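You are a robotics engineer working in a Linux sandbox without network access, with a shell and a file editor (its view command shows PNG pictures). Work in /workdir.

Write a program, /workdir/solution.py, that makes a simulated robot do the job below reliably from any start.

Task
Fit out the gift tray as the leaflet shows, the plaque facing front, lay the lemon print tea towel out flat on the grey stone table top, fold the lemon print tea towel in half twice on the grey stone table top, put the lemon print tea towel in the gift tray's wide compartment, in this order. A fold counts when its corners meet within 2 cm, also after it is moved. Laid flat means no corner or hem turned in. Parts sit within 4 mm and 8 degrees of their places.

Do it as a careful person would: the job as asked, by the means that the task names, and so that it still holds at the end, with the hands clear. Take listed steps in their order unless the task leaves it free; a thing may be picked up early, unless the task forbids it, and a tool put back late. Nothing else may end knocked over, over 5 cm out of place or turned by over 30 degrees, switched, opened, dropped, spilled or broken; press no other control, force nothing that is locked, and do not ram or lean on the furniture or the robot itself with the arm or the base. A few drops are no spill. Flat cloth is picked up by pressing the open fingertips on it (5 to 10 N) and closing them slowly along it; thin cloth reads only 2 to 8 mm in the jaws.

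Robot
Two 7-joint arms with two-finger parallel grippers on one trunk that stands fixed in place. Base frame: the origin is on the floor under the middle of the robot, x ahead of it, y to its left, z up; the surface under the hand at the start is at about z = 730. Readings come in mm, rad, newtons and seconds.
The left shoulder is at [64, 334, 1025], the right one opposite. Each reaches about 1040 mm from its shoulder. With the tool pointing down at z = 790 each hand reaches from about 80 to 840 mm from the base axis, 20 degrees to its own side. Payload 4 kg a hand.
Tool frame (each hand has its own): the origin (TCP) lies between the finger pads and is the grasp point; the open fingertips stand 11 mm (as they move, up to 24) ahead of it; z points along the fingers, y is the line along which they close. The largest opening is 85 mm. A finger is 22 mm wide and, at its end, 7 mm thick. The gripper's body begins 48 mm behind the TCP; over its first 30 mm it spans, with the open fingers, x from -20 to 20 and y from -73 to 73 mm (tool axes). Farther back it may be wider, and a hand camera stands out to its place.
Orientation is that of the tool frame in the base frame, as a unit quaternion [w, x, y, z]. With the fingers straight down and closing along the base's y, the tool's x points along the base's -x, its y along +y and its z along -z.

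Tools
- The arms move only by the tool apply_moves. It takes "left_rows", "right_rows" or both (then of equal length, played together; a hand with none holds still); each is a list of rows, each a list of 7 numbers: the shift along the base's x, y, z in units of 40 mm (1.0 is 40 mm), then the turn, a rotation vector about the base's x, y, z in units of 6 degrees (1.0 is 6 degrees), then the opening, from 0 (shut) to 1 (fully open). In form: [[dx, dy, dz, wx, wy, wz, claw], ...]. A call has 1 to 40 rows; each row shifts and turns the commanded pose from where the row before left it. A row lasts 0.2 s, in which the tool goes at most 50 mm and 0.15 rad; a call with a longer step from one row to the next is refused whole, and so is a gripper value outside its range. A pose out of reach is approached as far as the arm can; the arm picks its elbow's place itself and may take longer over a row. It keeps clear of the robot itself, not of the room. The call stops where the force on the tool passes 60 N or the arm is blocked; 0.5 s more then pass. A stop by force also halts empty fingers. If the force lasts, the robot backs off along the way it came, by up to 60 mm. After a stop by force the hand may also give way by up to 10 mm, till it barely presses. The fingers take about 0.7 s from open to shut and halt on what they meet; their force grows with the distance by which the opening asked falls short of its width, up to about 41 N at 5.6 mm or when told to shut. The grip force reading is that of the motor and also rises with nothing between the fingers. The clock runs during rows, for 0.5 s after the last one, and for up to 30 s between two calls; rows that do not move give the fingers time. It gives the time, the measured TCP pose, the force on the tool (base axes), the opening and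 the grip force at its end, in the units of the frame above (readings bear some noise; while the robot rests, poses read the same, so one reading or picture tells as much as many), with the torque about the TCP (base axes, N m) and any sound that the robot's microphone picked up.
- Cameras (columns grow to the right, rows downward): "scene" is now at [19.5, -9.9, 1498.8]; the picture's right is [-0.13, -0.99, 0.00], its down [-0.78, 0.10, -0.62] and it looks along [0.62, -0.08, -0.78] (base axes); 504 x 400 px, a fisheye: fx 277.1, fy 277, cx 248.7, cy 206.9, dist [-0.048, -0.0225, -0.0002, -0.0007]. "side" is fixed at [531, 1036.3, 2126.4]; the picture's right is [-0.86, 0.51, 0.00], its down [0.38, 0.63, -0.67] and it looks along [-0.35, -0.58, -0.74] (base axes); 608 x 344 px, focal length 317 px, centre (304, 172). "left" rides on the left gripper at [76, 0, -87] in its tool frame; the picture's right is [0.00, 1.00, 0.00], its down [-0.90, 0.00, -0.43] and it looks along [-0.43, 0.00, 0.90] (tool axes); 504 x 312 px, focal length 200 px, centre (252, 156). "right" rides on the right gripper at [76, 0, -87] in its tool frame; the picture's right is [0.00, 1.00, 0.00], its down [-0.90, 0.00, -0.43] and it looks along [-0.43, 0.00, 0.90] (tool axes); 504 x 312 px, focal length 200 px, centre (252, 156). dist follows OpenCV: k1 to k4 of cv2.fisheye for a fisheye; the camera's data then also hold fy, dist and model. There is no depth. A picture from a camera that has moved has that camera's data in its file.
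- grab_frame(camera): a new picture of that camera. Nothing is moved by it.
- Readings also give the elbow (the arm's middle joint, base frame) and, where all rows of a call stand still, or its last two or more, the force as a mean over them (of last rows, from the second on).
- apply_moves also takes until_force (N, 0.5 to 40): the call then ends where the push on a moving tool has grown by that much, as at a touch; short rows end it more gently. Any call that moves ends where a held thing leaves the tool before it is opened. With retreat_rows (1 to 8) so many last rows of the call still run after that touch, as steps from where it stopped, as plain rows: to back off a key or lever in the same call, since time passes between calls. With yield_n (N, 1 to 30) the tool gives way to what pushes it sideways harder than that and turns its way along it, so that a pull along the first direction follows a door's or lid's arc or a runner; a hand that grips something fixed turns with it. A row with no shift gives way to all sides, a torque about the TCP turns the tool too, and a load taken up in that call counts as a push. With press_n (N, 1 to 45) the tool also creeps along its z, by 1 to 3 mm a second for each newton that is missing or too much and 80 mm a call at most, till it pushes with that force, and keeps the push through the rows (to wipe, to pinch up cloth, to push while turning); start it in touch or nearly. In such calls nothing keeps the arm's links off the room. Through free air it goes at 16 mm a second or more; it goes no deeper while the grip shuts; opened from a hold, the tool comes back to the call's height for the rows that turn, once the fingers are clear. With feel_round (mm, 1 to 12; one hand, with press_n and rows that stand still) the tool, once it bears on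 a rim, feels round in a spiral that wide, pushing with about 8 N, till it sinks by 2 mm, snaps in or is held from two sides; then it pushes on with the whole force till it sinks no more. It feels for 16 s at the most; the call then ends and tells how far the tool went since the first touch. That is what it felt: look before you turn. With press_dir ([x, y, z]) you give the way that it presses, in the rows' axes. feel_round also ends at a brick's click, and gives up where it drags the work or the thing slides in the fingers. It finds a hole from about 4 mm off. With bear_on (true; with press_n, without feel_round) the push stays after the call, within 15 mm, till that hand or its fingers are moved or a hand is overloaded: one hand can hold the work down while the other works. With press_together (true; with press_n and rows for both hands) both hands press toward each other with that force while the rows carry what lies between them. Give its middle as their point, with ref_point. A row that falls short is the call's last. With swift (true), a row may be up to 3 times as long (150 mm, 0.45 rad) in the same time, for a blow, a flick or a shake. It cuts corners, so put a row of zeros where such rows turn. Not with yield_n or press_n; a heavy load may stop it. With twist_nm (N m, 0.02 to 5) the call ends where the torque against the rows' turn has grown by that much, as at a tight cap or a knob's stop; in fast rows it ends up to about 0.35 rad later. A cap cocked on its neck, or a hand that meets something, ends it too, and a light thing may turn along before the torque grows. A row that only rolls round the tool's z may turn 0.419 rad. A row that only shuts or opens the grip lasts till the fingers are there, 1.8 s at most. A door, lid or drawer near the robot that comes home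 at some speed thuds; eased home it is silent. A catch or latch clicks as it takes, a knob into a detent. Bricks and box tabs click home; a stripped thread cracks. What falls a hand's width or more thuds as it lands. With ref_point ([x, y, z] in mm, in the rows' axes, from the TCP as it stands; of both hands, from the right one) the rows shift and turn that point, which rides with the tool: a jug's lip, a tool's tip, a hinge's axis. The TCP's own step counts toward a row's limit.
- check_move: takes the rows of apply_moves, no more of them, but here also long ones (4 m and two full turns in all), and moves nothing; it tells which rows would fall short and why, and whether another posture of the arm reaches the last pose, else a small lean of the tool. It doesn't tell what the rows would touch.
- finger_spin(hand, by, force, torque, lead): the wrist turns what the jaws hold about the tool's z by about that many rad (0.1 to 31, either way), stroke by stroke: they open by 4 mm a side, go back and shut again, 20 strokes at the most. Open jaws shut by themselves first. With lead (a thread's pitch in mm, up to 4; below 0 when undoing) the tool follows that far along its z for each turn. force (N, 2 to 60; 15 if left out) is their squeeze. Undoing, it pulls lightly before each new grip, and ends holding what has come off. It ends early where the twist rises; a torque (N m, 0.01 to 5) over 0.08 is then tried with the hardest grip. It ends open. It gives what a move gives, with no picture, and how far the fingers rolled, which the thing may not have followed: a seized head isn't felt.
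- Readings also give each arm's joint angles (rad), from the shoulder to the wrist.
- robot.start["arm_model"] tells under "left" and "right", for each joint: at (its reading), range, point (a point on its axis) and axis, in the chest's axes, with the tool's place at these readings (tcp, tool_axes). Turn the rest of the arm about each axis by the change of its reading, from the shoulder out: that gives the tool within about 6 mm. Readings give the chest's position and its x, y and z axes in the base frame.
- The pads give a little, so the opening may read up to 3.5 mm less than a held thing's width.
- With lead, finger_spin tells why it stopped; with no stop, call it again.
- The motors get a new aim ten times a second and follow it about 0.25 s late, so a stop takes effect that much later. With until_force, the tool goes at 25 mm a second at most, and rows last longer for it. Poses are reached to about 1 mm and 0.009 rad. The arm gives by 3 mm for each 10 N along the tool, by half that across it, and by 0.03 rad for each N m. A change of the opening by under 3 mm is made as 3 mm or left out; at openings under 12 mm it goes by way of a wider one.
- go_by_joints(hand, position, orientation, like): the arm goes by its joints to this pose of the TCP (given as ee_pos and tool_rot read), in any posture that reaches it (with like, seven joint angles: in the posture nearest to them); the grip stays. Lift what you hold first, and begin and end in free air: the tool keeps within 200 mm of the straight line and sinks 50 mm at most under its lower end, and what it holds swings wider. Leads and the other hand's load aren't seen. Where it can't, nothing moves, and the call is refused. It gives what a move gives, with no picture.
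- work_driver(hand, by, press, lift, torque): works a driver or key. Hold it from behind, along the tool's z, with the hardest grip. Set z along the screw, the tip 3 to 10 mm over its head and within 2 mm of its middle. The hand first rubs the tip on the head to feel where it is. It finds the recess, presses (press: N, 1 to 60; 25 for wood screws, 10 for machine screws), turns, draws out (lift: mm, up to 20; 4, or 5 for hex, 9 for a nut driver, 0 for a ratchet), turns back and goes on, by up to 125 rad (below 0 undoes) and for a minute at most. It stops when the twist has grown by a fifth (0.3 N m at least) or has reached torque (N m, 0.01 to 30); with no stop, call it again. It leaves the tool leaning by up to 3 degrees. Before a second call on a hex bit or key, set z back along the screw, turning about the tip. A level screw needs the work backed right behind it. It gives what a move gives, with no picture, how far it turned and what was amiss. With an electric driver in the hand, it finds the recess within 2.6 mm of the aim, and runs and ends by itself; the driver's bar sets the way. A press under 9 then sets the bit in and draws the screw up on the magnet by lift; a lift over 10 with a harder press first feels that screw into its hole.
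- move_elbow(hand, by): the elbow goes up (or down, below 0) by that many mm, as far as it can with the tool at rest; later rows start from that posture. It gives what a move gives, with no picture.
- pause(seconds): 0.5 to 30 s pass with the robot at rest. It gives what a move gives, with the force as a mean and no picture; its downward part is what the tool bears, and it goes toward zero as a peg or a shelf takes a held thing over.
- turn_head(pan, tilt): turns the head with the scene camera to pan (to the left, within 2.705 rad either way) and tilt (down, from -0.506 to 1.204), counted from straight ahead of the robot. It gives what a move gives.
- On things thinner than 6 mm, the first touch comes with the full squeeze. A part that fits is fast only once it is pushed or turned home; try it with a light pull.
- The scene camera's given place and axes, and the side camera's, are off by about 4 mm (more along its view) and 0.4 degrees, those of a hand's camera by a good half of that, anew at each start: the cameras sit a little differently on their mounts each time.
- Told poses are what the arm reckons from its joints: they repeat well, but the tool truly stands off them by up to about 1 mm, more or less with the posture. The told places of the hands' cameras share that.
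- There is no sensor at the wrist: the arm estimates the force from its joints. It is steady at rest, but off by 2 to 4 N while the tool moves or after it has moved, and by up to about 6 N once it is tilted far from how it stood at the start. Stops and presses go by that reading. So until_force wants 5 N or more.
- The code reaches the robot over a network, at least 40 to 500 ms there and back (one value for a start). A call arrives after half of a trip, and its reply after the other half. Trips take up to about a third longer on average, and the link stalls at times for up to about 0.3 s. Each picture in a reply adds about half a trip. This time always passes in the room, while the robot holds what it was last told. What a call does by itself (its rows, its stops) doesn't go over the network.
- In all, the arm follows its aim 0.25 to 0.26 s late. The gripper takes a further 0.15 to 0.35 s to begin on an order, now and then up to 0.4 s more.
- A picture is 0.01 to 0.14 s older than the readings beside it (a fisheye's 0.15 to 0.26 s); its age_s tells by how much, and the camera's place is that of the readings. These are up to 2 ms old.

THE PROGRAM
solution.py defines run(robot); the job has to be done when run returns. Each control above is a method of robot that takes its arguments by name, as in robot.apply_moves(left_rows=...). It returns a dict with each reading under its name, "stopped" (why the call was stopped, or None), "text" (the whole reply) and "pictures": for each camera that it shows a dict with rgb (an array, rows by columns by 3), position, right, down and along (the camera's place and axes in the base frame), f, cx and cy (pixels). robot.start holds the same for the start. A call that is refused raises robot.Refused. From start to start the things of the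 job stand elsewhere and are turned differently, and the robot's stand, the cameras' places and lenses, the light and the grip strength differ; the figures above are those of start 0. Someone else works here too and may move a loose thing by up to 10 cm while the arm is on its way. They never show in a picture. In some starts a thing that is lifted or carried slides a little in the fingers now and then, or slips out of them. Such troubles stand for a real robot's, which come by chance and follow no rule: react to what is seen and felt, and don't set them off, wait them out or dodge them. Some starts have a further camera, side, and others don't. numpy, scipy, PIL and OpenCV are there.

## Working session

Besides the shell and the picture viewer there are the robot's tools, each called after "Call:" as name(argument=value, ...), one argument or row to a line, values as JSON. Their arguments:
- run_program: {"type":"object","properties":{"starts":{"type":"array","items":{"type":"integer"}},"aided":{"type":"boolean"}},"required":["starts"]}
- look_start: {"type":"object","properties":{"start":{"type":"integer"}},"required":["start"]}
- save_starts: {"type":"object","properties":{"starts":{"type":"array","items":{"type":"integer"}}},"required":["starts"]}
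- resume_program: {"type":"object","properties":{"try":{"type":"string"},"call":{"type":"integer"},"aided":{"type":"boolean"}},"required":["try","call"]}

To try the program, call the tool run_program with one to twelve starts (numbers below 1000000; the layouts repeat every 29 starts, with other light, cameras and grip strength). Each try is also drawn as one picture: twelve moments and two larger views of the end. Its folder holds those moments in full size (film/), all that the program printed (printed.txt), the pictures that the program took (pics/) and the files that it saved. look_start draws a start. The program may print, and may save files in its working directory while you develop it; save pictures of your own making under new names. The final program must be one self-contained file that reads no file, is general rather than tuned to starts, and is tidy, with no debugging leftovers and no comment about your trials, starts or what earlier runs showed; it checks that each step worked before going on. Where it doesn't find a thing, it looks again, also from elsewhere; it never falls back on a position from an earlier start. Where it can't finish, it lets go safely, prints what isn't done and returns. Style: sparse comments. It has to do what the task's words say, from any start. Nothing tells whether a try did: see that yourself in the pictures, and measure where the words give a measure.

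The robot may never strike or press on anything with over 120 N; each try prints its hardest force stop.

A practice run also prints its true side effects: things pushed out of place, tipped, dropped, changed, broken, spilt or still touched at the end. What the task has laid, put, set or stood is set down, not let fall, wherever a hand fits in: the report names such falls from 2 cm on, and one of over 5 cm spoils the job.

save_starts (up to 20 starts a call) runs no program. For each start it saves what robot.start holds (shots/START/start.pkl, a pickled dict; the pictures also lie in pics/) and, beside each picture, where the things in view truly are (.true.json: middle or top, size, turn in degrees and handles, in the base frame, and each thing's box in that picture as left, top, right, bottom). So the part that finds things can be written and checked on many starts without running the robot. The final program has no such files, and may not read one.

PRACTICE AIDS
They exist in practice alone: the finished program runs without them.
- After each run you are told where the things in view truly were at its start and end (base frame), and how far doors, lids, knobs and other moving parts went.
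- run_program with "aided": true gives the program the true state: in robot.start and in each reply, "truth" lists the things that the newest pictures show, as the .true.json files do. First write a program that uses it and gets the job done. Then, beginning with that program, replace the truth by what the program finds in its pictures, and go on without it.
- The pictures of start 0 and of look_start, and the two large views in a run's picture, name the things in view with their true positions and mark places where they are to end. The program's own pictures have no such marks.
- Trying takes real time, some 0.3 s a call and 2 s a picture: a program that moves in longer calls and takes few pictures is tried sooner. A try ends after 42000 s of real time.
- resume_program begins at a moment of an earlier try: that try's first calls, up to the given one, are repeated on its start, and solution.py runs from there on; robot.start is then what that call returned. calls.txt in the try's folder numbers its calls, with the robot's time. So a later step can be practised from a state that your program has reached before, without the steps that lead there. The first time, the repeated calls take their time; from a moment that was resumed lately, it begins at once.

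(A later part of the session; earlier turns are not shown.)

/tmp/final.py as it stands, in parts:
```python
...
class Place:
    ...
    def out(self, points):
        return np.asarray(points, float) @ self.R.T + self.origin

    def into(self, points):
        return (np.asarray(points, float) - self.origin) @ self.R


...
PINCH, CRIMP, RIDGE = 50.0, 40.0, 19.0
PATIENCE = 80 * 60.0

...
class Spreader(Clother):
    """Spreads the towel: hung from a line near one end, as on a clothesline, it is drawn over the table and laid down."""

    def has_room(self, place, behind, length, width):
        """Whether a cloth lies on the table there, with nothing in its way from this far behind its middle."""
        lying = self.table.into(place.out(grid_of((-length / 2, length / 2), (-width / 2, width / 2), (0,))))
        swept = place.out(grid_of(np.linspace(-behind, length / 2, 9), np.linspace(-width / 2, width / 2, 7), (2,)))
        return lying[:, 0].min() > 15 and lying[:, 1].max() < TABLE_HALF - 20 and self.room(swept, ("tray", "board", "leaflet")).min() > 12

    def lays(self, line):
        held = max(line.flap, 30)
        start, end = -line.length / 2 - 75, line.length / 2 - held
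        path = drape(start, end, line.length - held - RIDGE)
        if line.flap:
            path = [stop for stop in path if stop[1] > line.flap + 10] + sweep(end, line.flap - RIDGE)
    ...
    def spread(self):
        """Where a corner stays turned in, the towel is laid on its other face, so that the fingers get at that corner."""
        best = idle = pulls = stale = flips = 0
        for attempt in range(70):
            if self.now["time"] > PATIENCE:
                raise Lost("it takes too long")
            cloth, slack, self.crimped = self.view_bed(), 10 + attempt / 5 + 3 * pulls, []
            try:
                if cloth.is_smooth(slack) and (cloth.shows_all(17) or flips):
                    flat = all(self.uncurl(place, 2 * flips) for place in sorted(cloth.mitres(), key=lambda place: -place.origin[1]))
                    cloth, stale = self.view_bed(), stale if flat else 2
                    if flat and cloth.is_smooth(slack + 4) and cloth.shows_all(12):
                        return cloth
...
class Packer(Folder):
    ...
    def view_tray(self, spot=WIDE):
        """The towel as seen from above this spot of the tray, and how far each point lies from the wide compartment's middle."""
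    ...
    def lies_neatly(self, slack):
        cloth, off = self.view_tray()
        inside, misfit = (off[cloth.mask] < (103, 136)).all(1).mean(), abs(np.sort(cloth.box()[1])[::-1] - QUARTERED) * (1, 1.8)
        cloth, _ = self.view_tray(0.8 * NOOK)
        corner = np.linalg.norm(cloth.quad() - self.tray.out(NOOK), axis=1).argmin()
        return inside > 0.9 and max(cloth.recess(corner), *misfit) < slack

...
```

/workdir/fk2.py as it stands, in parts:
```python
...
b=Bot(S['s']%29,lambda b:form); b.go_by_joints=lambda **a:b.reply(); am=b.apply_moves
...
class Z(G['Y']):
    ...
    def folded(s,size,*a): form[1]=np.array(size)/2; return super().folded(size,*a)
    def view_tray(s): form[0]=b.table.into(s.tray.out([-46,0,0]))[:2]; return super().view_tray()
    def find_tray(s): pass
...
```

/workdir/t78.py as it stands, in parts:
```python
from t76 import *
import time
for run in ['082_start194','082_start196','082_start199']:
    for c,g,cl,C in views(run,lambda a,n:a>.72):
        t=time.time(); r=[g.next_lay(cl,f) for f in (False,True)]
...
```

```bash
cd /workdir && grep -n "Late" xy.py | head; tail -3 x_.py | cut -c1-200; sed -n 1,40p build.py; for d in runs/085_*; do echo $d $(stat -c %z $d/calls.txt | cut -c12-19) $(cat $d/printed.txt $d/out.txt 2>/dev/null | grep -E "STOWED|DONE|FAILED" | sort -u | tr '\n' ' ' | cut -c1-150); done; head -12 src/a_rig.py
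```

```text
3:class Late(Exception): pass
14:        if time.time()-T0>s.limit: raise Late
def run(robot):
    g=resumed(robot,Y); g.pack_towel()
PARAMS=0
"""build.py EXP [RUN CALL]: solution.py from src + dev wrappers; embeds the state of RUN at CALL for a resume"""
import sys,glob,pickle,base64
txt=''.join(open(f).read() for f in sorted(glob.glob('src/[a-y]_*.py')))
state=None
if len(sys.argv)>2:
    from t8 import *
    run,call=sys.argv[2],int(sys.argv[3]); s=int(run.split('start')[1].split('_')[0]); Lg=pickle.load(open(f'runs/{run}/log.pkl','rb'))[:call]
    state=next((e[2]['state'] for e in Lg[::-1] if 'state' in e[2]),None)
    if state is None:
        g=world(s%29); f=lambda p:(p.origin.tolist(),p.yaw); _,F=replay(run,Seer); o=[o for o in F if o[0]=='right'][-4]; prep(g,o)
        state=dict(table=f(g.table),tray=f(g.tray),board=f(g.board),leaflet=f(plc(LF[s%29])),mount=[0]*6,grey={'right':g.grey['right'].tolist()})
    st=start(s%29); state['start']={k:st[k] for k in ('arm_model','chest position','left_joint angles','right_joint angles')}; state['s']=s
txt+='\nSTATE=%r\n'%(state,)
open('solution.py','w').write(txt+''.join(open(f).read() for f in ('exp_head.py','exp_tray.py','exp_towel.py',sys.argv[1])))
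runs/085_start220 11:01:57 FAILED Late()
runs/085_start229 10:58:01 FAILED Late()
runs/085_start230 10:58:07 FAILED Late()
runs/085_start231 11:20:16 DONE c=1006 r=7426 STOWED c=977 r=7325
runs/085_start232 11:10:33 DONE c=780 r=6868 STOWED c=750 r=6674
runs/085_start233 11:05:03 FAILED Late()
runs/085_start234 11:06:28 DONE c=868 r=6648 STOWED c=839 r=6509
runs/085_start235 10:53:10 DONE c=646 r=5842 STOWED c=618 r=5724
runs/085_start236 10:53:10 DONE c=769 r=5866 STOWED c=740 r=5748
runs/085_start237 11:20:56 FAILED Late()
runs/085_start238 10:57:29 FAILED Late()
runs/085_start239 11:20:40 DONE c=843 r=7453 STOWED c=816 r=7267
from contextlib import suppress
from itertools import product

import numpy as np
import cv2
from scipy import ndimage
from scipy.optimize import least_squares, minimize
from scipy.spatial.transform import Rotation

HANDS = ("left", "right")
SIDE = {"left": 1, "right": -1}
JAW = 85.0
```

```bash
cd /workdir && python3 - <<'E'
from ed import *
import inspect; print(inspect.getsource(sub))
def rep(f,a,b):
    t=open(f).read(); assert t.count(a)==1,(f,a,t.count(a)); open(f,'w').write(t.replace(a,b))
rep('src/a_rig.py','from contextlib import suppress\n','import time\nfrom contextlib import suppress\n')
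rep('src/u_towel.py','PATIENCE = 80 * 60.0','PATIENCE = 2.9 * 3600')
rep('src/u_towel.py','if self.now["time"] > PATIENCE:','if time.time() - self.began > PATIENCE:')
rep('src/u_towel.py','''it is drawn over the table and laid down."""
''','''it is drawn over the table and laid down."""

    def __init__(self, robot):
        super().__init__(robot)
        self.began, self.crimped = time.time(), []
''')
rep('fk2.py','def view_tray(s): form[0]=b.table.into(s.tray.out([-46,0,0]))[:2]; return super().view_tray()','def view_tray(s,*a): form[0]=b.table.into(s.tray.out([-46,0,0]))[:2]; return super().view_tray(*a)\n    def lies_neatly(s,*a): r=super().lies_neatly(*a); print("NEAT",r); return True')
E
grep -nE "\btime\b" src/*.py | head; (time timeout 100 sh -c 'python3 build.py x_.py 085_start235 400 && python3 fk2.py' 2>&1 | grep -E "NEAT|Error|Trace|line |Trouble|Lost" | tail -20); cat src/[a-z]_*.py > /tmp/final.py; python3 lint.py; cp /tmp/final.py solution.py; python3 -m py_compile solution.py
```

```text
def sub(f,a,b):
    f='/workdir/'+f; t=open(f).read(); assert t.count(a)==1,(f,a,t.count(a)); open(f,'w').write(t.replace(a,b))

src/a_rig.py:1:import time
src/u_towel.py:268:        self.began, self.crimped = time.time(), []
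src/u_towel.py:395:            if time.time() - self.began > PATIENCE:
undefined attrs set()
undefined names {'trouble', 'Rotation', 'time', 'product', 'suppress', 'cv2', 'np', 'least_squares', 'ndimage', 'minimize'}
unused set() set()
real	1m40.012s
user	1m37.170s
sys	0m3.031s
```

```bash
cd /workdir && python3 build.py x_.py 085_start235 400 && sed -e 's/^    g.pack_towel(); g.take_out().*/    form[1]=np.array([116,80]); g.verbose=0; print(G["Packer"].lies_neatly(g,18),flush=True); form[1]=np.array([80,116]); print(G["Packer"].lies_neatly(g,18),flush=True); print(g.began)/' fk2.py > fk3.py && (timeout 40 python3 fk3.py 2>&1 | tail -12 | cut -c1-200); cp /tmp/final.py solution.py; python3 -m py_compile solution.py; rm -rf src_086; cp -r src src_086; cmp /tmp/final.py solution.py
```

```text
Traceback (most recent call last):
  File "/workdir/fk3.py", line 24, in <module>
    form[1]=np.array([116,80]); g.verbose=0; print(G["Packer"].lies_neatly(g,18),flush=True); form[1]=np.array([80,116]); print(G["Packer"].lies_neatly(g,18),flush=True); print(g.began)
                                                   ~~~~~~~~~~~~~~~~~~~~~~~^^^^^^
  File "/workdir/solution.py", line 2605, in lies_neatly
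    cloth, _ = self.view_tray(0.8 * NOOK)
               ~~~~~~~~~~~~~~^^^^^^^^^^^^
  File "/workdir/fk3.py", line 18, in view_tray
    def view_tray(s,*a): form[0]=b.table.into(s.tray.out([-46,0,0]))[:2]; return super().view_tray(*a)
                                                                                 ~~~~~~~~~~~~~~~~~^^^^
TypeError: Y.view_tray() takes 1 positional argument but 2 were given
```

```bash
cd /workdir && python3 build.py x_.py 085_start235 400 && sed -i 's/return super().view_tray(\*a)/return G["Packer"].view_tray(s,*a)/' fk3.py && (timeout 40 python3 fk3.py 2>&1 | tail -12 | cut -c1-200); cp /tmp/final.py solution.py; python3 -m py_compile solution.py; cmp /tmp/final.py solution.py; grep -nE "truth|TRUTH|open\(|imwrite|P\(" solution.py | head; grep -n "def __init__" -A2 solution.py | grep -n "robot"
```

```text
   strain right 1.4 [ 271. -100.  293.] 180 0
True
True
1799149602.6304567

1884:    def is_open(self):
1907:        return self.is_open() and self.gathers()[0] < slack
2311:                if cloth.is_open() and pulls < 3 and not cloth.is_smooth(slack) and self.smooth(*cloth.gathers()):
1:78:    def __init__(self, robot):
2:79-        self.robot = robot
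3:80-        self.now = dict(robot.start)
13:366:    def __init__(self, robot):
14:367-        super().__init__(robot)
15:368-        self.arm = {h: Arm(h, robot.start) for h in HANDS}
21:620:    def __init__(self, robot):
22:621-        super().__init__(robot)
25:792:    def __init__(self, robot):
26:793-        super().__init__(robot)
33:1116:    def __init__(self, robot):
34:1117-        super().__init__(robot)
61:2173:    def __init__(self, robot):
62:2174-        super().__init__(robot)
69:2527:    def __init__(self, robot):
70:2528-        super().__init__(robot)
```

Call:
run_program(
  starts=[240,241,242,243,244,245,246,247,248,249,250,251],
  aided=false,
)

```text
start 240: the program ran to its end; ended at 1805 s after 766 calls; force stops 0; side effects: none; picture: runs/086_start240/film.png
truly, at the start (base frame, mm): wooden gift tray middle [508.0, -489.0, 748.0], turned -85.0 degrees; tray divider middle [437.0, 225.0, 761.0], turned -87.0 degrees; blue gift cup middle [381.0, 287.0, 764.0], turned -87.0 degrees; yellow gift cup middle [433.0, 340.0, 764.0], turned -87.0 degrees; green gift cup middle [362.0, 355.0, 764.0], turned -169.0 degrees; citrus candle middle [491.0, 320.0, 764.0], turned -92.0 degrees; gift plaque middle [554.0, 319.0, 768.0], turned -87.0 degrees; lemon print tea towel middle [445.0, -79.0, 749.0], its own corners [[531.0, -48.0, 731.0], [384.0, 27.0, 731.0], [411.0, -221.0, 731.0], [568.0, -87.0, 736.0]], 30% lying open; grey stone table top top [663.0, -63.0, 730.0], turned 92.0 degrees; gift tray's wide compartment top [504.0, -444.0, 736.0], turned -85.0 degrees; cup board middle [433.0, 285.0, 740.0], turned -87.0 degrees
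truly, at the end (base frame, mm): wooden gift tray middle [505.0, -488.0, 748.0], turned -86.0 degrees; tray divider middle [509.0, -542.0, 759.0], turned -86.0 degrees; blue gift cup middle [415.0, -595.0, 764.0], turned 111.0 degrees; yellow gift cup middle [473.0, -591.0, 764.0], turned 176.0 degrees; green gift cup middle [531.0, -587.0, 764.0], turned -76.0 degrees; citrus candle middle [589.0, -583.0, 765.0], turned 132.0 degrees; gift plaque middle [628.0, -580.0, 768.0], turned -86.0 degrees; lemon print tea towel middle [497.0, -447.0, 741.0], its own corners [[387.0, -386.0, 745.0], [399.0, -366.0, 740.0], [393.0, -369.0, 737.0], [377.0, -387.0, 743.0]], 26% lying open; grey stone table top top [663.0, -63.0, 730.0], turned 92.0 degrees; gift tray's wide compartment top [502.0, -442.0, 736.0], turned -86.0 degrees; terracotta tile middle [430.0, 764.0, 734.0], turned -88.0 degrees; folded blue t-shirt middle [624.0, 761.0, 781.0], turned -88.0 degrees; folded blue t-shirt middle [625.0, 756.0, 761.0], turned -87.0 degrees; cup board middle [456.0, 274.0, 740.0], turned -93.0 degrees

start 241: the program ran to its end; ended at 2911 s after 1213 calls; force stops 0; side effects: none; picture: runs/086_start241/film.png
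truly, at the start (base frame, mm): wooden gift tray middle [415.0, -481.0, 748.0], turned -166.0 degrees; tray divider middle [395.0, 186.0, 761.0], turned -83.0 degrees; blue gift cup middle [342.0, 221.0, 764.0], turned 178.0 degrees; yellow gift cup middle [337.0, 317.0, 764.0], turned -11.0 degrees; green gift cup middle [413.0, 383.0, 749.0], turned -165.0 degrees; citrus candle middle [456.0, 274.0, 764.0], turned 80.0 degrees; gift plaque middle [504.0, 290.0, 768.0], turned -83.0 degrees; lemon print tea towel middle [351.0, -58.0, 746.0], its own corners [[438.0, -23.0, 731.0], [299.0, 53.0, 731.0], [316.0, -184.0, 731.0], [505.0, -161.0, 732.0]], 36% lying open; grey stone table top top [592.0, -65.0, 730.0], turned 90.0 degrees; gift tray's wide compartment top [459.0, -471.0, 736.0], turned -166.0 degrees; cup board middle [387.0, 246.0, 740.0], turned -83.0 degrees
truly, at the end (base frame, mm): wooden gift tray middle [415.0, -480.0, 748.0], turned -166.0 degrees; tray divider middle [362.0, -494.0, 759.0], turned -166.0 degrees; blue gift cup middle [293.0, -409.0, 764.0], turned 128.0 degrees; yellow gift cup middle [307.0, -465.0, 764.0], turned -25.0 degrees; green gift cup middle [321.0, -522.0, 764.0], turned -137.0 degrees; citrus candle middle [335.0, -578.0, 765.0], turned -23.0 degrees; gift plaque middle [344.0, -614.0, 768.0], turned -166.0 degrees; lemon print tea towel middle [458.0, -473.0, 744.0], its own corners [[513.0, -354.0, 739.0], [512.0, -354.0, 737.0], [493.0, -354.0, 748.0], [515.0, -356.0, 741.0]], 24% lying open; grey stone table top top [592.0, -65.0, 730.0], turned 90.0 degrees; gift tray's wide compartment top [459.0, -469.0, 736.0], turned -166.0 degrees; folded blue t-shirt middle [578.0, 759.0, 781.0], turned -90.0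 degrees; folded blue t-shirt middle [578.0, 754.0, 761.0], turned -89.0 degrees; terracotta tile middle [383.0, 768.0, 734.0], turned -90.0 degrees; folded blue t-shirt middle [577.0, 760.0, 740.0], turned -91.0 degrees

start 242: the program ran to its end; ended at 3570 s after 1345 calls; force stops 0; side effects: none; picture: runs/086_start242/film.png
truly, at the start (base frame, mm): wooden gift tray middle [459.0, -477.0, 748.0], turned 179.0 degrees; tray divider middle [400.0, 211.0, 761.0], turned -83.0 degrees; blue gift cup middle [390.0, 269.0, 764.0], turned -74.0 degrees; yellow gift cup middle [362.0, 402.0, 749.0], turned 7.0 degrees; green gift cup middle [303.0, 304.0, 764.0], turned -88.0 degrees; citrus candle middle [429.0, 359.0, 764.0], turned 63.0 degrees; gift plaque middle [510.0, 314.0, 768.0], turned -83.0 degrees; lemon print tea towel middle [386.0, 33.0, 749.0], its own corners [[471.0, 43.0, 731.0], [355.0, 152.0, 731.0], [351.0, -97.0, 731.0], [495.0, 32.0, 732.0]], 29% lying open; grey stone table top top [596.0, -42.0, 730.0], turned 92.0 degrees; gift tray's wide compartment top [505.0, -478.0, 736.0], turned 179.0 degrees; cup board middle [392.0, 270.0, 740.0], turned -83.0 degrees; gift tray leaflet middle [878.0, -308.0, 863.0], turned -91.0 degrees
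truly, at the end (base frame, mm): wooden gift tray middle [456.0, -480.0, 748.0], turned -179.0 degrees; tray divider middle [402.0, -482.0, 759.0], turned -179.0 degrees; blue gift cup middle [353.0, -384.0, 764.0], turned 8.0 degrees; yellow gift cup middle [354.0, -442.0, 764.0], turned 57.0 degrees; green gift cup middle [356.0, -500.0, 764.0], turned -153.0 degrees; citrus candle middle [357.0, -559.0, 765.0], turned -104.0 degrees; gift plaque middle [359.0, -599.0, 768.0], turned -179.0 degrees; lemon print tea towel middle [504.0, -479.0, 744.0], its own corners [[585.0, -376.0, 741.0], [582.0, -378.0, 739.0], [570.0, -382.0, 744.0], [581.0, -381.0, 742.0]], 24% lying open; grey stone table top top [596.0, -42.0, 730.0], turned 92.0 degrees; gift tray's wide compartment top [502.0, -479.0, 736.0], turned -179.0 degrees; folded blue t-shirt middle [559.0, 782.0, 781.0], turned -88.0 degrees; folded blue t-shirt middle [560.0, 777.0, 761.0], turned -87.0 degrees; terracotta tile middle [364.0, 786.0, 734.0], turned -88.0 degrees; folded blue t-shirt middle [558.0, 783.0, 740.0], turned -90.0 degrees; cup board middle [385.0, 268.0, 740.0], turned -83.0 degrees

start 243: the program ran to its end; ended at 3662 s after 1293 calls; force stops 0; side effects: none; picture: runs/086_start243/film.png
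truly, at the start (base frame, mm): wooden gift tray middle [388.0, -876.0, 748.0], turned -94.0 degrees; tray divider middle [441.0, -171.0, 761.0], turned -84.0 degrees; blue gift cup middle [416.0, -123.0, 764.0], turned 23.0 degrees; yellow gift cup middle [263.0, -44.0, 756.0], turned -165.0 degrees; green gift cup middle [367.0, -42.0, 764.0], turned -115.0 degrees; citrus candle middle [306.0, -117.0, 764.0], turned 162.0 degrees; gift plaque middle [554.0, -71.0, 768.0], turned -84.0 degrees; lemon print tea towel middle [332.0, -526.0, 748.0], its own corners [[411.0, -506.0, 731.0], [301.0, -406.0, 731.0], [295.0, -654.0, 731.0], [440.0, -551.0, 731.0]], 28% lying open; grey stone table top top [582.0, -498.0, 730.0], turned 85.0 degrees; gift tray's wide compartment top [391.0, -830.0, 736.0], turned -94.0 degrees; cup board middle [435.0, -111.0, 740.0], turned -84.0 degrees
truly, at the end (base frame, mm): wooden gift tray middle [389.0, -878.0, 748.0], turned -93.0 degrees; tray divider middle [385.0, -932.0, 759.0], turned -93.0 degrees; blue gift cup middle [285.0, -973.0, 764.0], turned -174.0 degrees; yellow gift cup middle [343.0, -976.0, 764.0], turned -3.0 degrees; green gift cup middle [401.0, -979.0, 764.0], turned -155.0 degrees; citrus candle middle [459.0, -983.0, 765.0], turned -5.0 degrees; gift plaque middle [502.0, -985.0, 768.0], turned -93.0 degrees; lemon print tea towel middle [396.0, -832.0, 740.0], its own corners [[295.0, -749.0, 737.0], [296.0, -744.0, 738.0], [300.0, -744.0, 740.0], [301.0, -752.0, 748.0]], 26% lying open; grey stone table top top [582.0, -498.0, 730.0], turned 85.0 degrees; gift tray's wide compartment top [391.0, -832.0, 736.0], turned -93.0 degrees; terracotta tile middle [444.0, 350.0, 734.0], turned -95.0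 degrees; folded blue t-shirt middle [637.0, 324.0, 781.0], turned -95.0 degrees; folded blue t-shirt middle [637.0, 319.0, 761.0], turned -93.0 degrees

start 244: the program ran to its end; ended at 2387 s after 883 calls; force stops 0; side effects: none; picture: runs/086_start244/film.png
truly, at the start (base frame, mm): wooden gift tray middle [480.0, -716.0, 748.0], turned -71.0 degrees; tray divider middle [403.0, -36.0, 761.0], turned -86.0 degrees; blue gift cup middle [467.0, 12.0, 764.0], turned -24.0 degrees; yellow gift cup middle [367.0, 82.0, 764.0], turned 32.0 degrees; green gift cup middle [270.0, 28.0, 764.0], turned 43.0 degrees; citrus candle middle [470.0, 145.0, 748.0], turned 177.0 degrees; gift plaque middle [519.0, 60.0, 768.0], turned -86.0 degrees; lemon print tea towel middle [375.0, -316.0, 749.0], its own corners [[458.0, -292.0, 731.0], [322.0, -218.0, 731.0], [337.0, -456.0, 731.0], [494.0, -354.0, 731.0]], 30% lying open; grey stone table top top [632.0, -307.0, 730.0], turned 94.0 degrees; gift tray's wide compartment top [465.0, -672.0, 736.0], turned -71.0 degrees; cup board middle [399.0, 23.0, 740.0], turned -86.0 degrees; gift tray leaflet middle [815.0, -567.0, 863.0], turned -85.0 degrees
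truly, at the end (base frame, mm): wooden gift tray middle [482.0, -713.0, 748.0], turned -70.0 degrees; tray divider middle [500.0, -764.0, 759.0], turned -70.0 degrees; blue gift cup middle [423.0, -841.0, 764.0], turned 36.0 degrees; yellow gift cup middle [478.0, -821.0, 764.0], turned 16.0 degrees; green gift cup middle [533.0, -802.0, 764.0], turned -2.0 degrees; citrus candle middle [588.0, -781.0, 765.0], turned -153.0 degrees; gift plaque middle [625.0, -768.0, 768.0], turned -70.0 degrees; lemon print tea towel middle [471.0, -666.0, 742.0], its own corners [[343.0, -632.0, 737.0], [346.0, -633.0, 739.0], [347.0, -626.0, 742.0], [351.0, -645.0, 752.0]], 26% lying open; grey stone table top top [632.0, -307.0, 730.0], turned 94.0 degrees; gift tray's wide compartment top [466.0, -670.0, 736.0], turned -70.0 degrees; folded blue t-shirt middle [563.0, 515.0, 781.0], turned -86.0 degrees; folded blue t-shirt middle [564.0, 510.0, 761.0], turned -85.0 degrees; terracotta tile middle [368.0, 511.0, 734.0], turned -86.0 degrees; folded blue t-shirt middle [562.0, 516.0, 740.0], turned -88.0 degrees

start 245: the program ran to its end; ended at 1898 s after 746 calls; force stops 0; side effects: none; picture: runs/086_start245/film.png
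truly, at the start (base frame, mm): wooden gift tray middle [502.0, -428.0, 748.0], turned -92.0 degrees; tray divider middle [396.0, 250.0, 761.0], turned -75.0 degrees; blue gift cup middle [295.0, 284.0, 764.0], turned 10.0 degrees; yellow gift cup middle [371.0, 389.0, 764.0], turned -102.0 degrees; green gift cup middle [297.0, 357.0, 764.0], turned -63.0 degrees; citrus candle middle [424.0, 314.0, 764.0], turned -107.0 degrees; gift plaque middle [491.0, 366.0, 768.0], turned -75.0 degrees; lemon print tea towel middle [461.0, -45.0, 749.0], its own corners [[548.0, -1.0, 731.0], [401.0, 63.0, 731.0], [432.0, -179.0, 731.0], [614.0, -73.0, 731.0]], 32% lying open; grey stone table top top [632.0, -22.0, 730.0], turned 95.0 degrees; gift tray's wide compartment top [504.0, -382.0, 736.0], turned -92.0 degrees; cup board middle [380.0, 308.0, 740.0], turned -75.0 degrees
truly, at the end (base frame, mm): wooden gift tray middle [499.0, -428.0, 748.0], turned -93.0 degrees; tray divider middle [497.0, -482.0, 759.0], turned -93.0 degrees; blue gift cup middle [396.0, -524.0, 764.0], turned -22.0 degrees; yellow gift cup middle [454.0, -527.0, 764.0], turned 163.0 degrees; green gift cup middle [512.0, -530.0, 764.0], turned 142.0 degrees; citrus candle middle [571.0, -532.0, 765.0], turned 52.0 degrees; gift plaque middle [610.0, -534.0, 768.0], turned -93.0 degrees; lemon print tea towel middle [507.0, -381.0, 743.0], its own corners [[411.0, -295.0, 743.0], [425.0, -283.0, 738.0], [428.0, -283.0, 737.0], [420.0, -291.0, 737.0]], 26% lying open; grey stone table top top [632.0, -22.0, 730.0], turned 95.0 degrees; gift tray's wide compartment top [501.0, -382.0, 736.0], turned -93.0 degrees; folded blue t-shirt middle [553.0, 799.0, 781.0], turned -85.0 degrees;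 cup board middle [378.0, 307.0, 740.0], turned -75.0 degrees; folded blue t-shirt middle [554.0, 794.0, 761.0], turned -84.0 degrees; terracotta tile middle [358.0, 793.0, 734.0], turned -85.0 degrees; folded blue t-shirt middle [552.0, 800.0, 740.0], turned -87.0 degrees

start 246: the program ran to its end; ended at 3801 s after 1529 calls; force stops 0; side effects: none; picture: runs/086_start246/film.png
truly, at the start (base frame, mm): wooden gift tray middle [392.0, -631.0, 748.0], turned -84.0 degrees; tray divider middle [407.0, 76.0, 761.0], turned -90.0 degrees; blue gift cup middle [317.0, 131.0, 764.0], turned 87.0 degrees; yellow gift cup middle [409.0, 191.0, 764.0], turned -90.0 degrees; green gift cup middle [321.0, 202.0, 764.0], turned -133.0 degrees; citrus candle middle [491.0, 168.0, 764.0], turned -178.0 degrees; gift plaque middle [528.0, 164.0, 768.0], turned -90.0 degrees; lemon print tea towel middle [369.0, -204.0, 746.0], its own corners [[459.0, -195.0, 731.0], [339.0, -86.0, 731.0], [324.0, -335.0, 731.0], [481.0, -212.0, 741.0]], 30% lying open; grey stone table top top [603.0, -227.0, 730.0], turned 90.0 degrees; gift tray's wide compartment top [387.0, -585.0, 736.0], turned -84.0 degrees; cup board middle [406.0, 136.0, 740.0], turned -90.0 degrees; gift tray leaflet middle [832.0, -499.0, 863.0], turned -82.0 degrees
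truly, at the end (base frame, mm): wooden gift tray middle [408.0, -628.0, 748.0], turned -82.0 degrees; tray divider middle [417.0, -682.0, 759.0], turned -82.0 degrees; blue gift cup middle [325.0, -742.0, 764.0], turned 132.0 degrees; yellow gift cup middle [383.0, -734.0, 764.0], turned -110.0 degrees; green gift cup middle [440.0, -725.0, 764.0], turned -168.0 degrees; citrus candle middle [498.0, -717.0, 765.0], turned -163.0 degrees; gift plaque middle [538.0, -711.0, 768.0], turned -82.0 degrees; lemon print tea towel middle [403.0, -583.0, 741.0], its own corners [[285.0, -524.0, 737.0], [287.0, -514.0, 737.0], [296.0, -515.0, 743.0], [300.0, -520.0, 744.0]], 27% lying open; grey stone table top top [603.0, -227.0, 730.0], turned 90.0 degrees; gift tray's wide compartment top [402.0, -583.0, 736.0], turned -82.0 degrees; folded blue t-shirt middle [593.0, 597.0, 781.0], turned -90.0 degrees; terracotta tile middle [399.0, 608.0, 734.0], turned -90.0 degrees; folded blue t-shirt middle [594.0, 592.0, 761.0], turned -89.0 degrees; folded blue t-shirt middle [592.0, 599.0, 740.0], turned -92.0 degrees

start 247: the program ran to its end; ended at 777 s after 319 calls; force stops 0; side effects: none; picture: runs/086_start247/film.png
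truly, at the start (base frame, mm): wooden gift tray middle [382.0, -733.0, 748.0], turned -105.0 degrees; tray divider middle [414.0, -79.0, 761.0], turned -111.0 degrees; blue gift cup middle [430.0, -28.0, 764.0], turned 26.0 degrees; yellow gift cup middle [345.0, 147.0, 749.0], turned 163.0 degrees; green gift cup middle [454.0, 111.0, 749.0], turned -25.0 degrees; citrus candle middle [366.0, 4.0, 764.0], turned 101.0 degrees; gift plaque middle [560.0, -40.0, 768.0], turned -111.0 degrees; lemon print tea towel middle [326.0, -336.0, 747.0], its own corners [[409.0, -349.0, 731.0], [319.0, -222.0, 731.0], [219.0, -442.0, 731.0], [429.0, -414.0, 732.0]], 31% lying open; grey stone table top top [605.0, -354.0, 730.0], turned 85.0 degrees; gift tray's wide compartment top [394.0, -689.0, 736.0], turned -105.0 degrees; cup board middle [436.0, -22.0, 740.0], turned -111.0 degrees; gift tray leaflet middle [760.0, -667.0, 863.0], turned -92.0 degrees
truly, at the end (base frame, mm): wooden gift tray middle [383.0, -733.0, 748.0], turned -105.0 degrees; tray divider middle [369.0, -786.0, 759.0], turned -105.0 degrees; blue gift cup middle [459.0, -104.0, 757.0], turned 169.0 degrees; yellow gift cup middle [345.0, 147.0, 749.0], turned 163.0 degrees; green gift cup middle [454.0, 111.0, 749.0], turned -25.0 degrees; citrus candle middle [366.0, 4.0, 764.0], turned 101.0 degrees; gift plaque middle [543.0, -222.0, 732.0], turned -150.0 degrees; lemon print tea towel middle [326.0, -336.0, 747.0], its own corners [[409.0, -349.0, 731.0], [319.0, -222.0, 731.0], [219.0, -442.0, 731.0], [429.0, -414.0, 732.0]], 31% lying open; grey stone table top top [605.0, -354.0, 730.0], turned 85.0 degrees; gift tray's wide compartment top [394.0, -688.0, 736.0], turned -105.0 degrees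; cup board middle [436.0, -23.0, 740.0], turned -111.0 degrees; terracotta tile middle [470.0, 495.0, 734.0], turned -95.0 degrees
Not done: fit out the tray; make room on the table; lay out the towel, fold it twice and put it in the tray; slide the tray and the board back (the plaque is not in its place).

start 248: the program ran to its end; ended at 1106 s after 465 calls; force stops 0; side effects: none; picture: runs/086_start248/film.png
truly, at the start (base frame, mm): wooden gift tray middle [490.0, -655.0, 748.0], turned 171.0 degrees; tray divider middle [445.0, 59.0, 761.0], turned -68.0 degrees; blue gift cup middle [357.0, 106.0, 764.0], turned -150.0 degrees; yellow gift cup middle [405.0, 167.0, 764.0], turned -68.0 degrees; green gift cup middle [283.0, 98.0, 764.0], turned 67.0 degrees; citrus candle middle [457.0, 124.0, 764.0], turned 81.0 degrees; gift plaque middle [525.0, 186.0, 768.0], turned -68.0 degrees; lemon print tea towel middle [367.0, -204.0, 749.0], its own corners [[450.0, -182.0, 731.0], [314.0, -101.0, 731.0], [336.0, -347.0, 731.0], [504.0, -203.0, 731.0]], 29% lying open; grey stone table top top [608.0, -237.0, 730.0], turned 90.0 degrees; gift tray's wide compartment top [536.0, -663.0, 736.0], turned 171.0 degrees; cup board middle [423.0, 115.0, 740.0], turned -68.0 degrees; gift tray leaflet middle [834.0, -484.0, 863.0], turned -83.0 degrees
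truly, at the end (base frame, mm): wooden gift tray middle [487.0, -651.0, 748.0], turned 170.0 degrees; tray divider middle [433.0, -641.0, 759.0], turned 170.0 degrees; blue gift cup middle [404.0, -537.0, 764.0], turned 77.0 degrees; yellow gift cup middle [394.0, -594.0, 764.0], turned 141.0 degrees; green gift cup middle [384.0, -651.0, 764.0], turned -92.0 degrees; citrus candle middle [374.0, -707.0, 765.0], turned -28.0 degrees; gift plaque middle [366.0, -751.0, 768.0], turned 170.0 degrees; lemon print tea towel middle [530.0, -655.0, 742.0], its own corners [[613.0, -566.0, 756.0], [627.0, -574.0, 745.0], [631.0, -575.0, 738.0], [618.0, -594.0, 737.0]], 25% lying open; grey stone table top top [608.0, -237.0, 730.0], turned 90.0 degrees; gift tray's wide compartment top [532.0, -659.0, 736.0], turned 170.0 degrees; folded blue t-shirt middle [590.0, 587.0, 781.0], turned -90.0 degrees; terracotta tile middle [396.0, 596.0, 734.0], turned -90.0 degrees; folded blue t-shirt middle [591.0, 582.0, 761.0], turned -89.0 degrees; folded blue t-shirt middle [589.0, 589.0, 740.0], turned -91.0 degrees

start 249: the program ran to its end; ended at 3830 s after 1359 calls; force stops 0; side effects: none; picture: runs/086_start249/film.png
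truly, at the start (base frame, mm): wooden gift tray middle [403.0, -695.0, 748.0], turned -88.0 degrees; tray divider middle [386.0, 2.0, 761.0], turned -93.0 degrees; blue gift cup middle [359.0, 66.0, 764.0], turned 114.0 degrees; yellow gift cup middle [334.0, 200.0, 749.0], turned -18.0 degrees; green gift cup middle [258.0, 79.0, 764.0], turned 76.0 degrees; citrus candle middle [448.0, 63.0, 764.0], turned -93.0 degrees; gift plaque middle [513.0, 82.0, 768.0], turned -93.0 degrees; lemon print tea towel middle [352.0, -285.0, 748.0], its own corners [[444.0, -286.0, 731.0], [328.0, -178.0, 731.0], [285.0, -407.0, 731.0], [468.0, -342.0, 732.0]], 30% lying open; grey stone table top top [588.0, -281.0, 730.0], turned 88.0 degrees; gift tray's wide compartment top [401.0, -649.0, 736.0], turned -88.0 degrees; cup board middle [390.0, 62.0, 740.0], turned -93.0 degrees; gift tray leaflet middle [739.0, -540.0, 863.0], turned -98.0 degrees
truly, at the end (base frame, mm): wooden gift tray middle [403.0, -695.0, 748.0], turned -87.0 degrees; tray divider middle [407.0, -750.0, 759.0], turned -87.0 degrees; blue gift cup middle [310.0, -801.0, 764.0], turned 163.0 degrees; yellow gift cup middle [368.0, -798.0, 764.0], turned -78.0 degrees; green gift cup middle [426.0, -795.0, 764.0], turned 125.0 degrees; citrus candle middle [485.0, -793.0, 765.0], turned -136.0 degrees; gift plaque middle [524.0, -792.0, 768.0], turned -87.0 degrees; lemon print tea towel middle [407.0, -155.0, 742.0], its own corners [[554.0, -278.0, 740.0], [384.0, -158.0, 731.0], [219.0, -254.0, 731.0], [504.0, -32.0, 743.0]], 35% lying open; grey stone table top top [588.0, -281.0, 730.0], turned 88.0 degrees; gift tray's wide compartment top [401.0, -649.0, 736.0], turned -87.0 degrees
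Not done: lay out the towel, fold it twice and put it in the tray; slide the tray and the board back (it takes too long).

start 250: the program ran to its end; ended at 2346 s after 863 calls; force stops 0; side effects: none; picture: runs/086_start250/film.png
truly, at the start (base frame, mm): wooden gift tray middle [535.0, -527.0, 748.0], turned -82.0 degrees; tray divider middle [396.0, 158.0, 761.0], turned -86.0 degrees; blue gift cup middle [256.0, 333.0, 749.0], turned 1.0 degrees; yellow gift cup middle [417.0, 300.0, 764.0], turned -97.0 degrees; green gift cup middle [444.0, 220.0, 764.0], turned 2.0 degrees; citrus candle middle [503.0, 349.0, 749.0], turned -158.0 degrees; gift plaque middle [512.0, 254.0, 768.0], turned -86.0 degrees; lemon print tea towel middle [386.0, -83.0, 747.0], its own corners [[467.0, -66.0, 731.0], [354.0, 28.0, 731.0], [348.0, -219.0, 731.0], [483.0, -92.0, 734.0]], 30% lying open; grey stone table top top [624.0, -113.0, 730.0], turned 94.0 degrees; gift tray's wide compartment top [529.0, -481.0, 736.0], turned -82.0 degrees; cup board middle [392.0, 218.0, 740.0], turned -86.0 degrees; gift tray leaflet middle [832.0, -382.0, 863.0], turned -95.0 degrees
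truly, at the end (base frame, mm): wooden gift tray middle [535.0, -526.0, 748.0], turned -82.0 degrees; tray divider middle [542.0, -581.0, 759.0], turned -82.0 degrees; blue gift cup middle [452.0, -640.0, 764.0], turned -157.0 degrees; yellow gift cup middle [509.0, -632.0, 764.0], turned 151.0 degrees; green gift cup middle [567.0, -624.0, 764.0], turned -20.0 degrees; citrus candle middle [624.0, -616.0, 765.0], turned -144.0 degrees; gift plaque middle [664.0, -610.0, 768.0], turned -82.0 degrees; lemon print tea towel middle [530.0, -482.0, 741.0], its own corners [[415.0, -429.0, 737.0], [411.0, -423.0, 737.0], [409.0, -426.0, 741.0], [410.0, -440.0, 745.0]], 25% lying open; grey stone table top top [624.0, -113.0, 730.0], turned 94.0 degrees; gift tray's wide compartment top [529.0, -481.0, 736.0], turned -82.0 degrees; folded blue t-shirt middle [557.0, 709.0, 781.0], turned -86.0 degrees; folded blue t-shirt middle [558.0, 704.0, 761.0], turned -85.0 degrees; terracotta tile middle [362.0, 706.0, 734.0], turned -86.0 degrees; folded blue t-shirt middle [556.0, 710.0, 740.0], turned -88.0 degrees

start 251: the program ran to its end; ended at 2291 s after 828 calls; force stops 0; side effects: none; picture: runs/086_start251/film.png
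truly, at the start (base frame, mm): wooden gift tray middle [503.0, -769.0, 748.0], turned -95.0 degrees; tray divider middle [405.0, -76.0, 761.0], turned -74.0 degrees; blue gift cup middle [370.0, -41.0, 764.0], turned 3.0 degrees; yellow gift cup middle [462.0, 2.0, 764.0], turned 25.0 degrees; green gift cup middle [306.0, 82.0, 749.0], turned -153.0 degrees; citrus candle middle [432.0, 54.0, 764.0], turned 99.0 degrees; gift plaque middle [497.0, 42.0, 768.0], turned -74.0 degrees; lemon print tea towel middle [387.0, -381.0, 753.0], its own corners [[470.0, -363.0, 731.0], [350.0, -267.0, 731.0], [325.0, -510.0, 731.0], [491.0, -410.0, 731.0]], 26% lying open; grey stone table top top [641.0, -360.0, 730.0], turned 96.0 degrees; gift tray's wide compartment top [507.0, -723.0, 736.0], turned -95.0 degrees; cup board middle [388.0, -19.0, 740.0], turned -74.0 degrees
truly, at the end (base frame, mm): wooden gift tray middle [501.0, -768.0, 748.0], turned -95.0 degrees; tray divider middle [496.0, -822.0, 759.0], turned 85.0 degrees; blue gift cup middle [395.0, -860.0, 764.0], turned -40.0 degrees; yellow gift cup middle [453.0, -865.0, 764.0], turned -34.0 degrees; green gift cup middle [511.0, -870.0, 764.0], turned 17.0 degrees; citrus candle middle [569.0, -876.0, 765.0], turned -159.0 degrees; gift plaque middle [609.0, -878.0, 768.0], turned -95.0 degrees; lemon print tea towel middle [510.0, -720.0, 742.0], its own corners [[408.0, -637.0, 739.0], [406.0, -649.0, 741.0], [408.0, -643.0, 737.0], [406.0, -640.0, 738.0]], 25% lying open; grey stone table top top [641.0, -360.0, 730.0], turned 96.0 degrees; gift tray's wide compartment top [505.0, -722.0, 736.0], turned -95.0 degrees; folded blue t-shirt middle [537.0, 458.0, 781.0], turned -84.0 degrees; folded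 blue t-shirt middle [538.0, 453.0, 761.0], turned -82.0 degrees; folded blue t-shirt middle [536.0, 459.0, 740.0], turned -85.0 degrees; terracotta tile middle [343.0, 447.0, 734.0], turned -84.0 degrees
```

```bash
cd /workdir && for s in 240 241 242 243 244 245 246 248 250 251; do echo $s $(ls runs/086_start$s/pics | grep png | tail -14 | tr '\n' ' '); done; ls runs/086_start240 runs/086_start240/film; ls runs/086_start247/pics | grep png | tr '\n' ' '
```

```text
240 743_left.png 748_left.png 749_right.png 760_right.png 766_right.png 769_right.png 786_left.png 789_scene.png 799_right.png 802_right.png 804_right.png 806_scene.png 816_scene.png 827_scene.png
241 918_right.png 921_right.png 933_right.png 936_right.png 939_right.png 946_left.png 949_left.png 952_right.png 955_right.png 958_right.png 974_right.png 990_left.png 995_left.png 996_right.png
242 911_right.png 913_right.png 925_right.png 928_right.png 933_left.png 936_right.png 939_right.png 943_left.png 955_left.png 961_right.png 963_right.png 977_right.png 992_right.png 995_right.png
243 894_right.png 896_right.png 910_right.png 912_right.png 927_right.png 929_right.png 945_right.png 947_right.png 962_right.png 964_right.png 981_right.png 983_right.png 985_right.png 998_right.png
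244 856_right.png 868_right.png 875_right.png 877_right.png 888_right.png 891_right.png 907_left.png 910_scene.png 919_right.png 923_right.png 925_right.png 936_right.png 938_scene.png 949_scene.png
245 723_left.png 728_left.png 729_right.png 739_right.png 745_right.png 749_right.png 764_left.png 767_scene.png 776_right.png 779_right.png 781_right.png 783_scene.png 796_scene.png 807_scene.png
246 899_right.png 913_right.png 916_right.png 930_right.png 943_right.png 946_right.png 957_right.png 963_left.png 966_left.png 969_right.png 973_right.png 976_right.png 993_right.png 995_right.png
248 420_right.png 432_right.png 438_right.png 440_right.png 453_right.png 456_right.png 473_left.png 476_scene.png 485_right.png 488_right.png 490_right.png 502_right.png 504_scene.png 515_scene.png
250 858_left.png 859_right.png 870_right.png 872_right.png 878_right.png 881_right.png 883_right.png 898_left.png 901_scene.png 910_right.png 913_right.png 915_right.png 917_scene.png 928_scene.png
251 801_right.png 812_right.png 819_right.png 821_right.png 832_right.png 835_right.png 851_left.png 854_scene.png 863_right.png 866_right.png 868_right.png 879_right.png 881_scene.png 892_scene.png
runs/086_start240:
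calls.txt
film
film.png
pics
printed.txt
solution.py

runs/086_start240/film:
00_0s.png
01_32s.png
02_110s.png
03_182s.png
04_289s.png
05_541s.png
06_677s.png
07_943s.png
08_1181s.png
09_1460s.png
10_1782s.png
11_1805s.png
000_left.png 000_right.png 000_scene.png 000_side.png 007_scene.png 009_right.png 012_scene.png 016_right.png 017_scene.png 024_right.png 026_right.png 030_right.png 034_right.png 037_right.png 049_right.png 060_right.png 064_right.png 068_right.png 082_right.png 085_right.png 090_right.png 092_right.png 095_right.png 097_right.png 114_right.png 117_right.png 133_right.png 138_right.png 144_right.png 164_right.png 167_right.png 171_right.png 173_right.png 175_right.png 181_right.png 184_right.png 186_right.png 190_right.png 193_right.png 195_right.png 198_right.png 203_right.png 206_right.png 209_right.png 212_right.png 215_right.png 218_right.png 220_right.png 225_right.png 228_right.png 231_right.png 234_right.png 237_right.png 239_right.png 242_right.png 247_right.png 250_right.png 252_right.png 256_right.png 259_right.png 261_right.png 263_right.png 269_right.png 272_right.png 274_right.png 277_right.png 281_right.png 283_right.png 285_right.png 288_right.png 291_right.png 293_right.png 297_right.png 300_right.png 302_right.png 304_right.png 307_right.png 311_right.png 313_right.png 316_right.png 319_right.png 321_right.png 323_right.png 327_right.png 330_right.png 332_right.png 335_right.png 338_right.png 340_right.png 343_right.png 346_right.png 349_right.png 351_right.png 354_right.png 358_right.png 362_right.png 364_right.png 
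```

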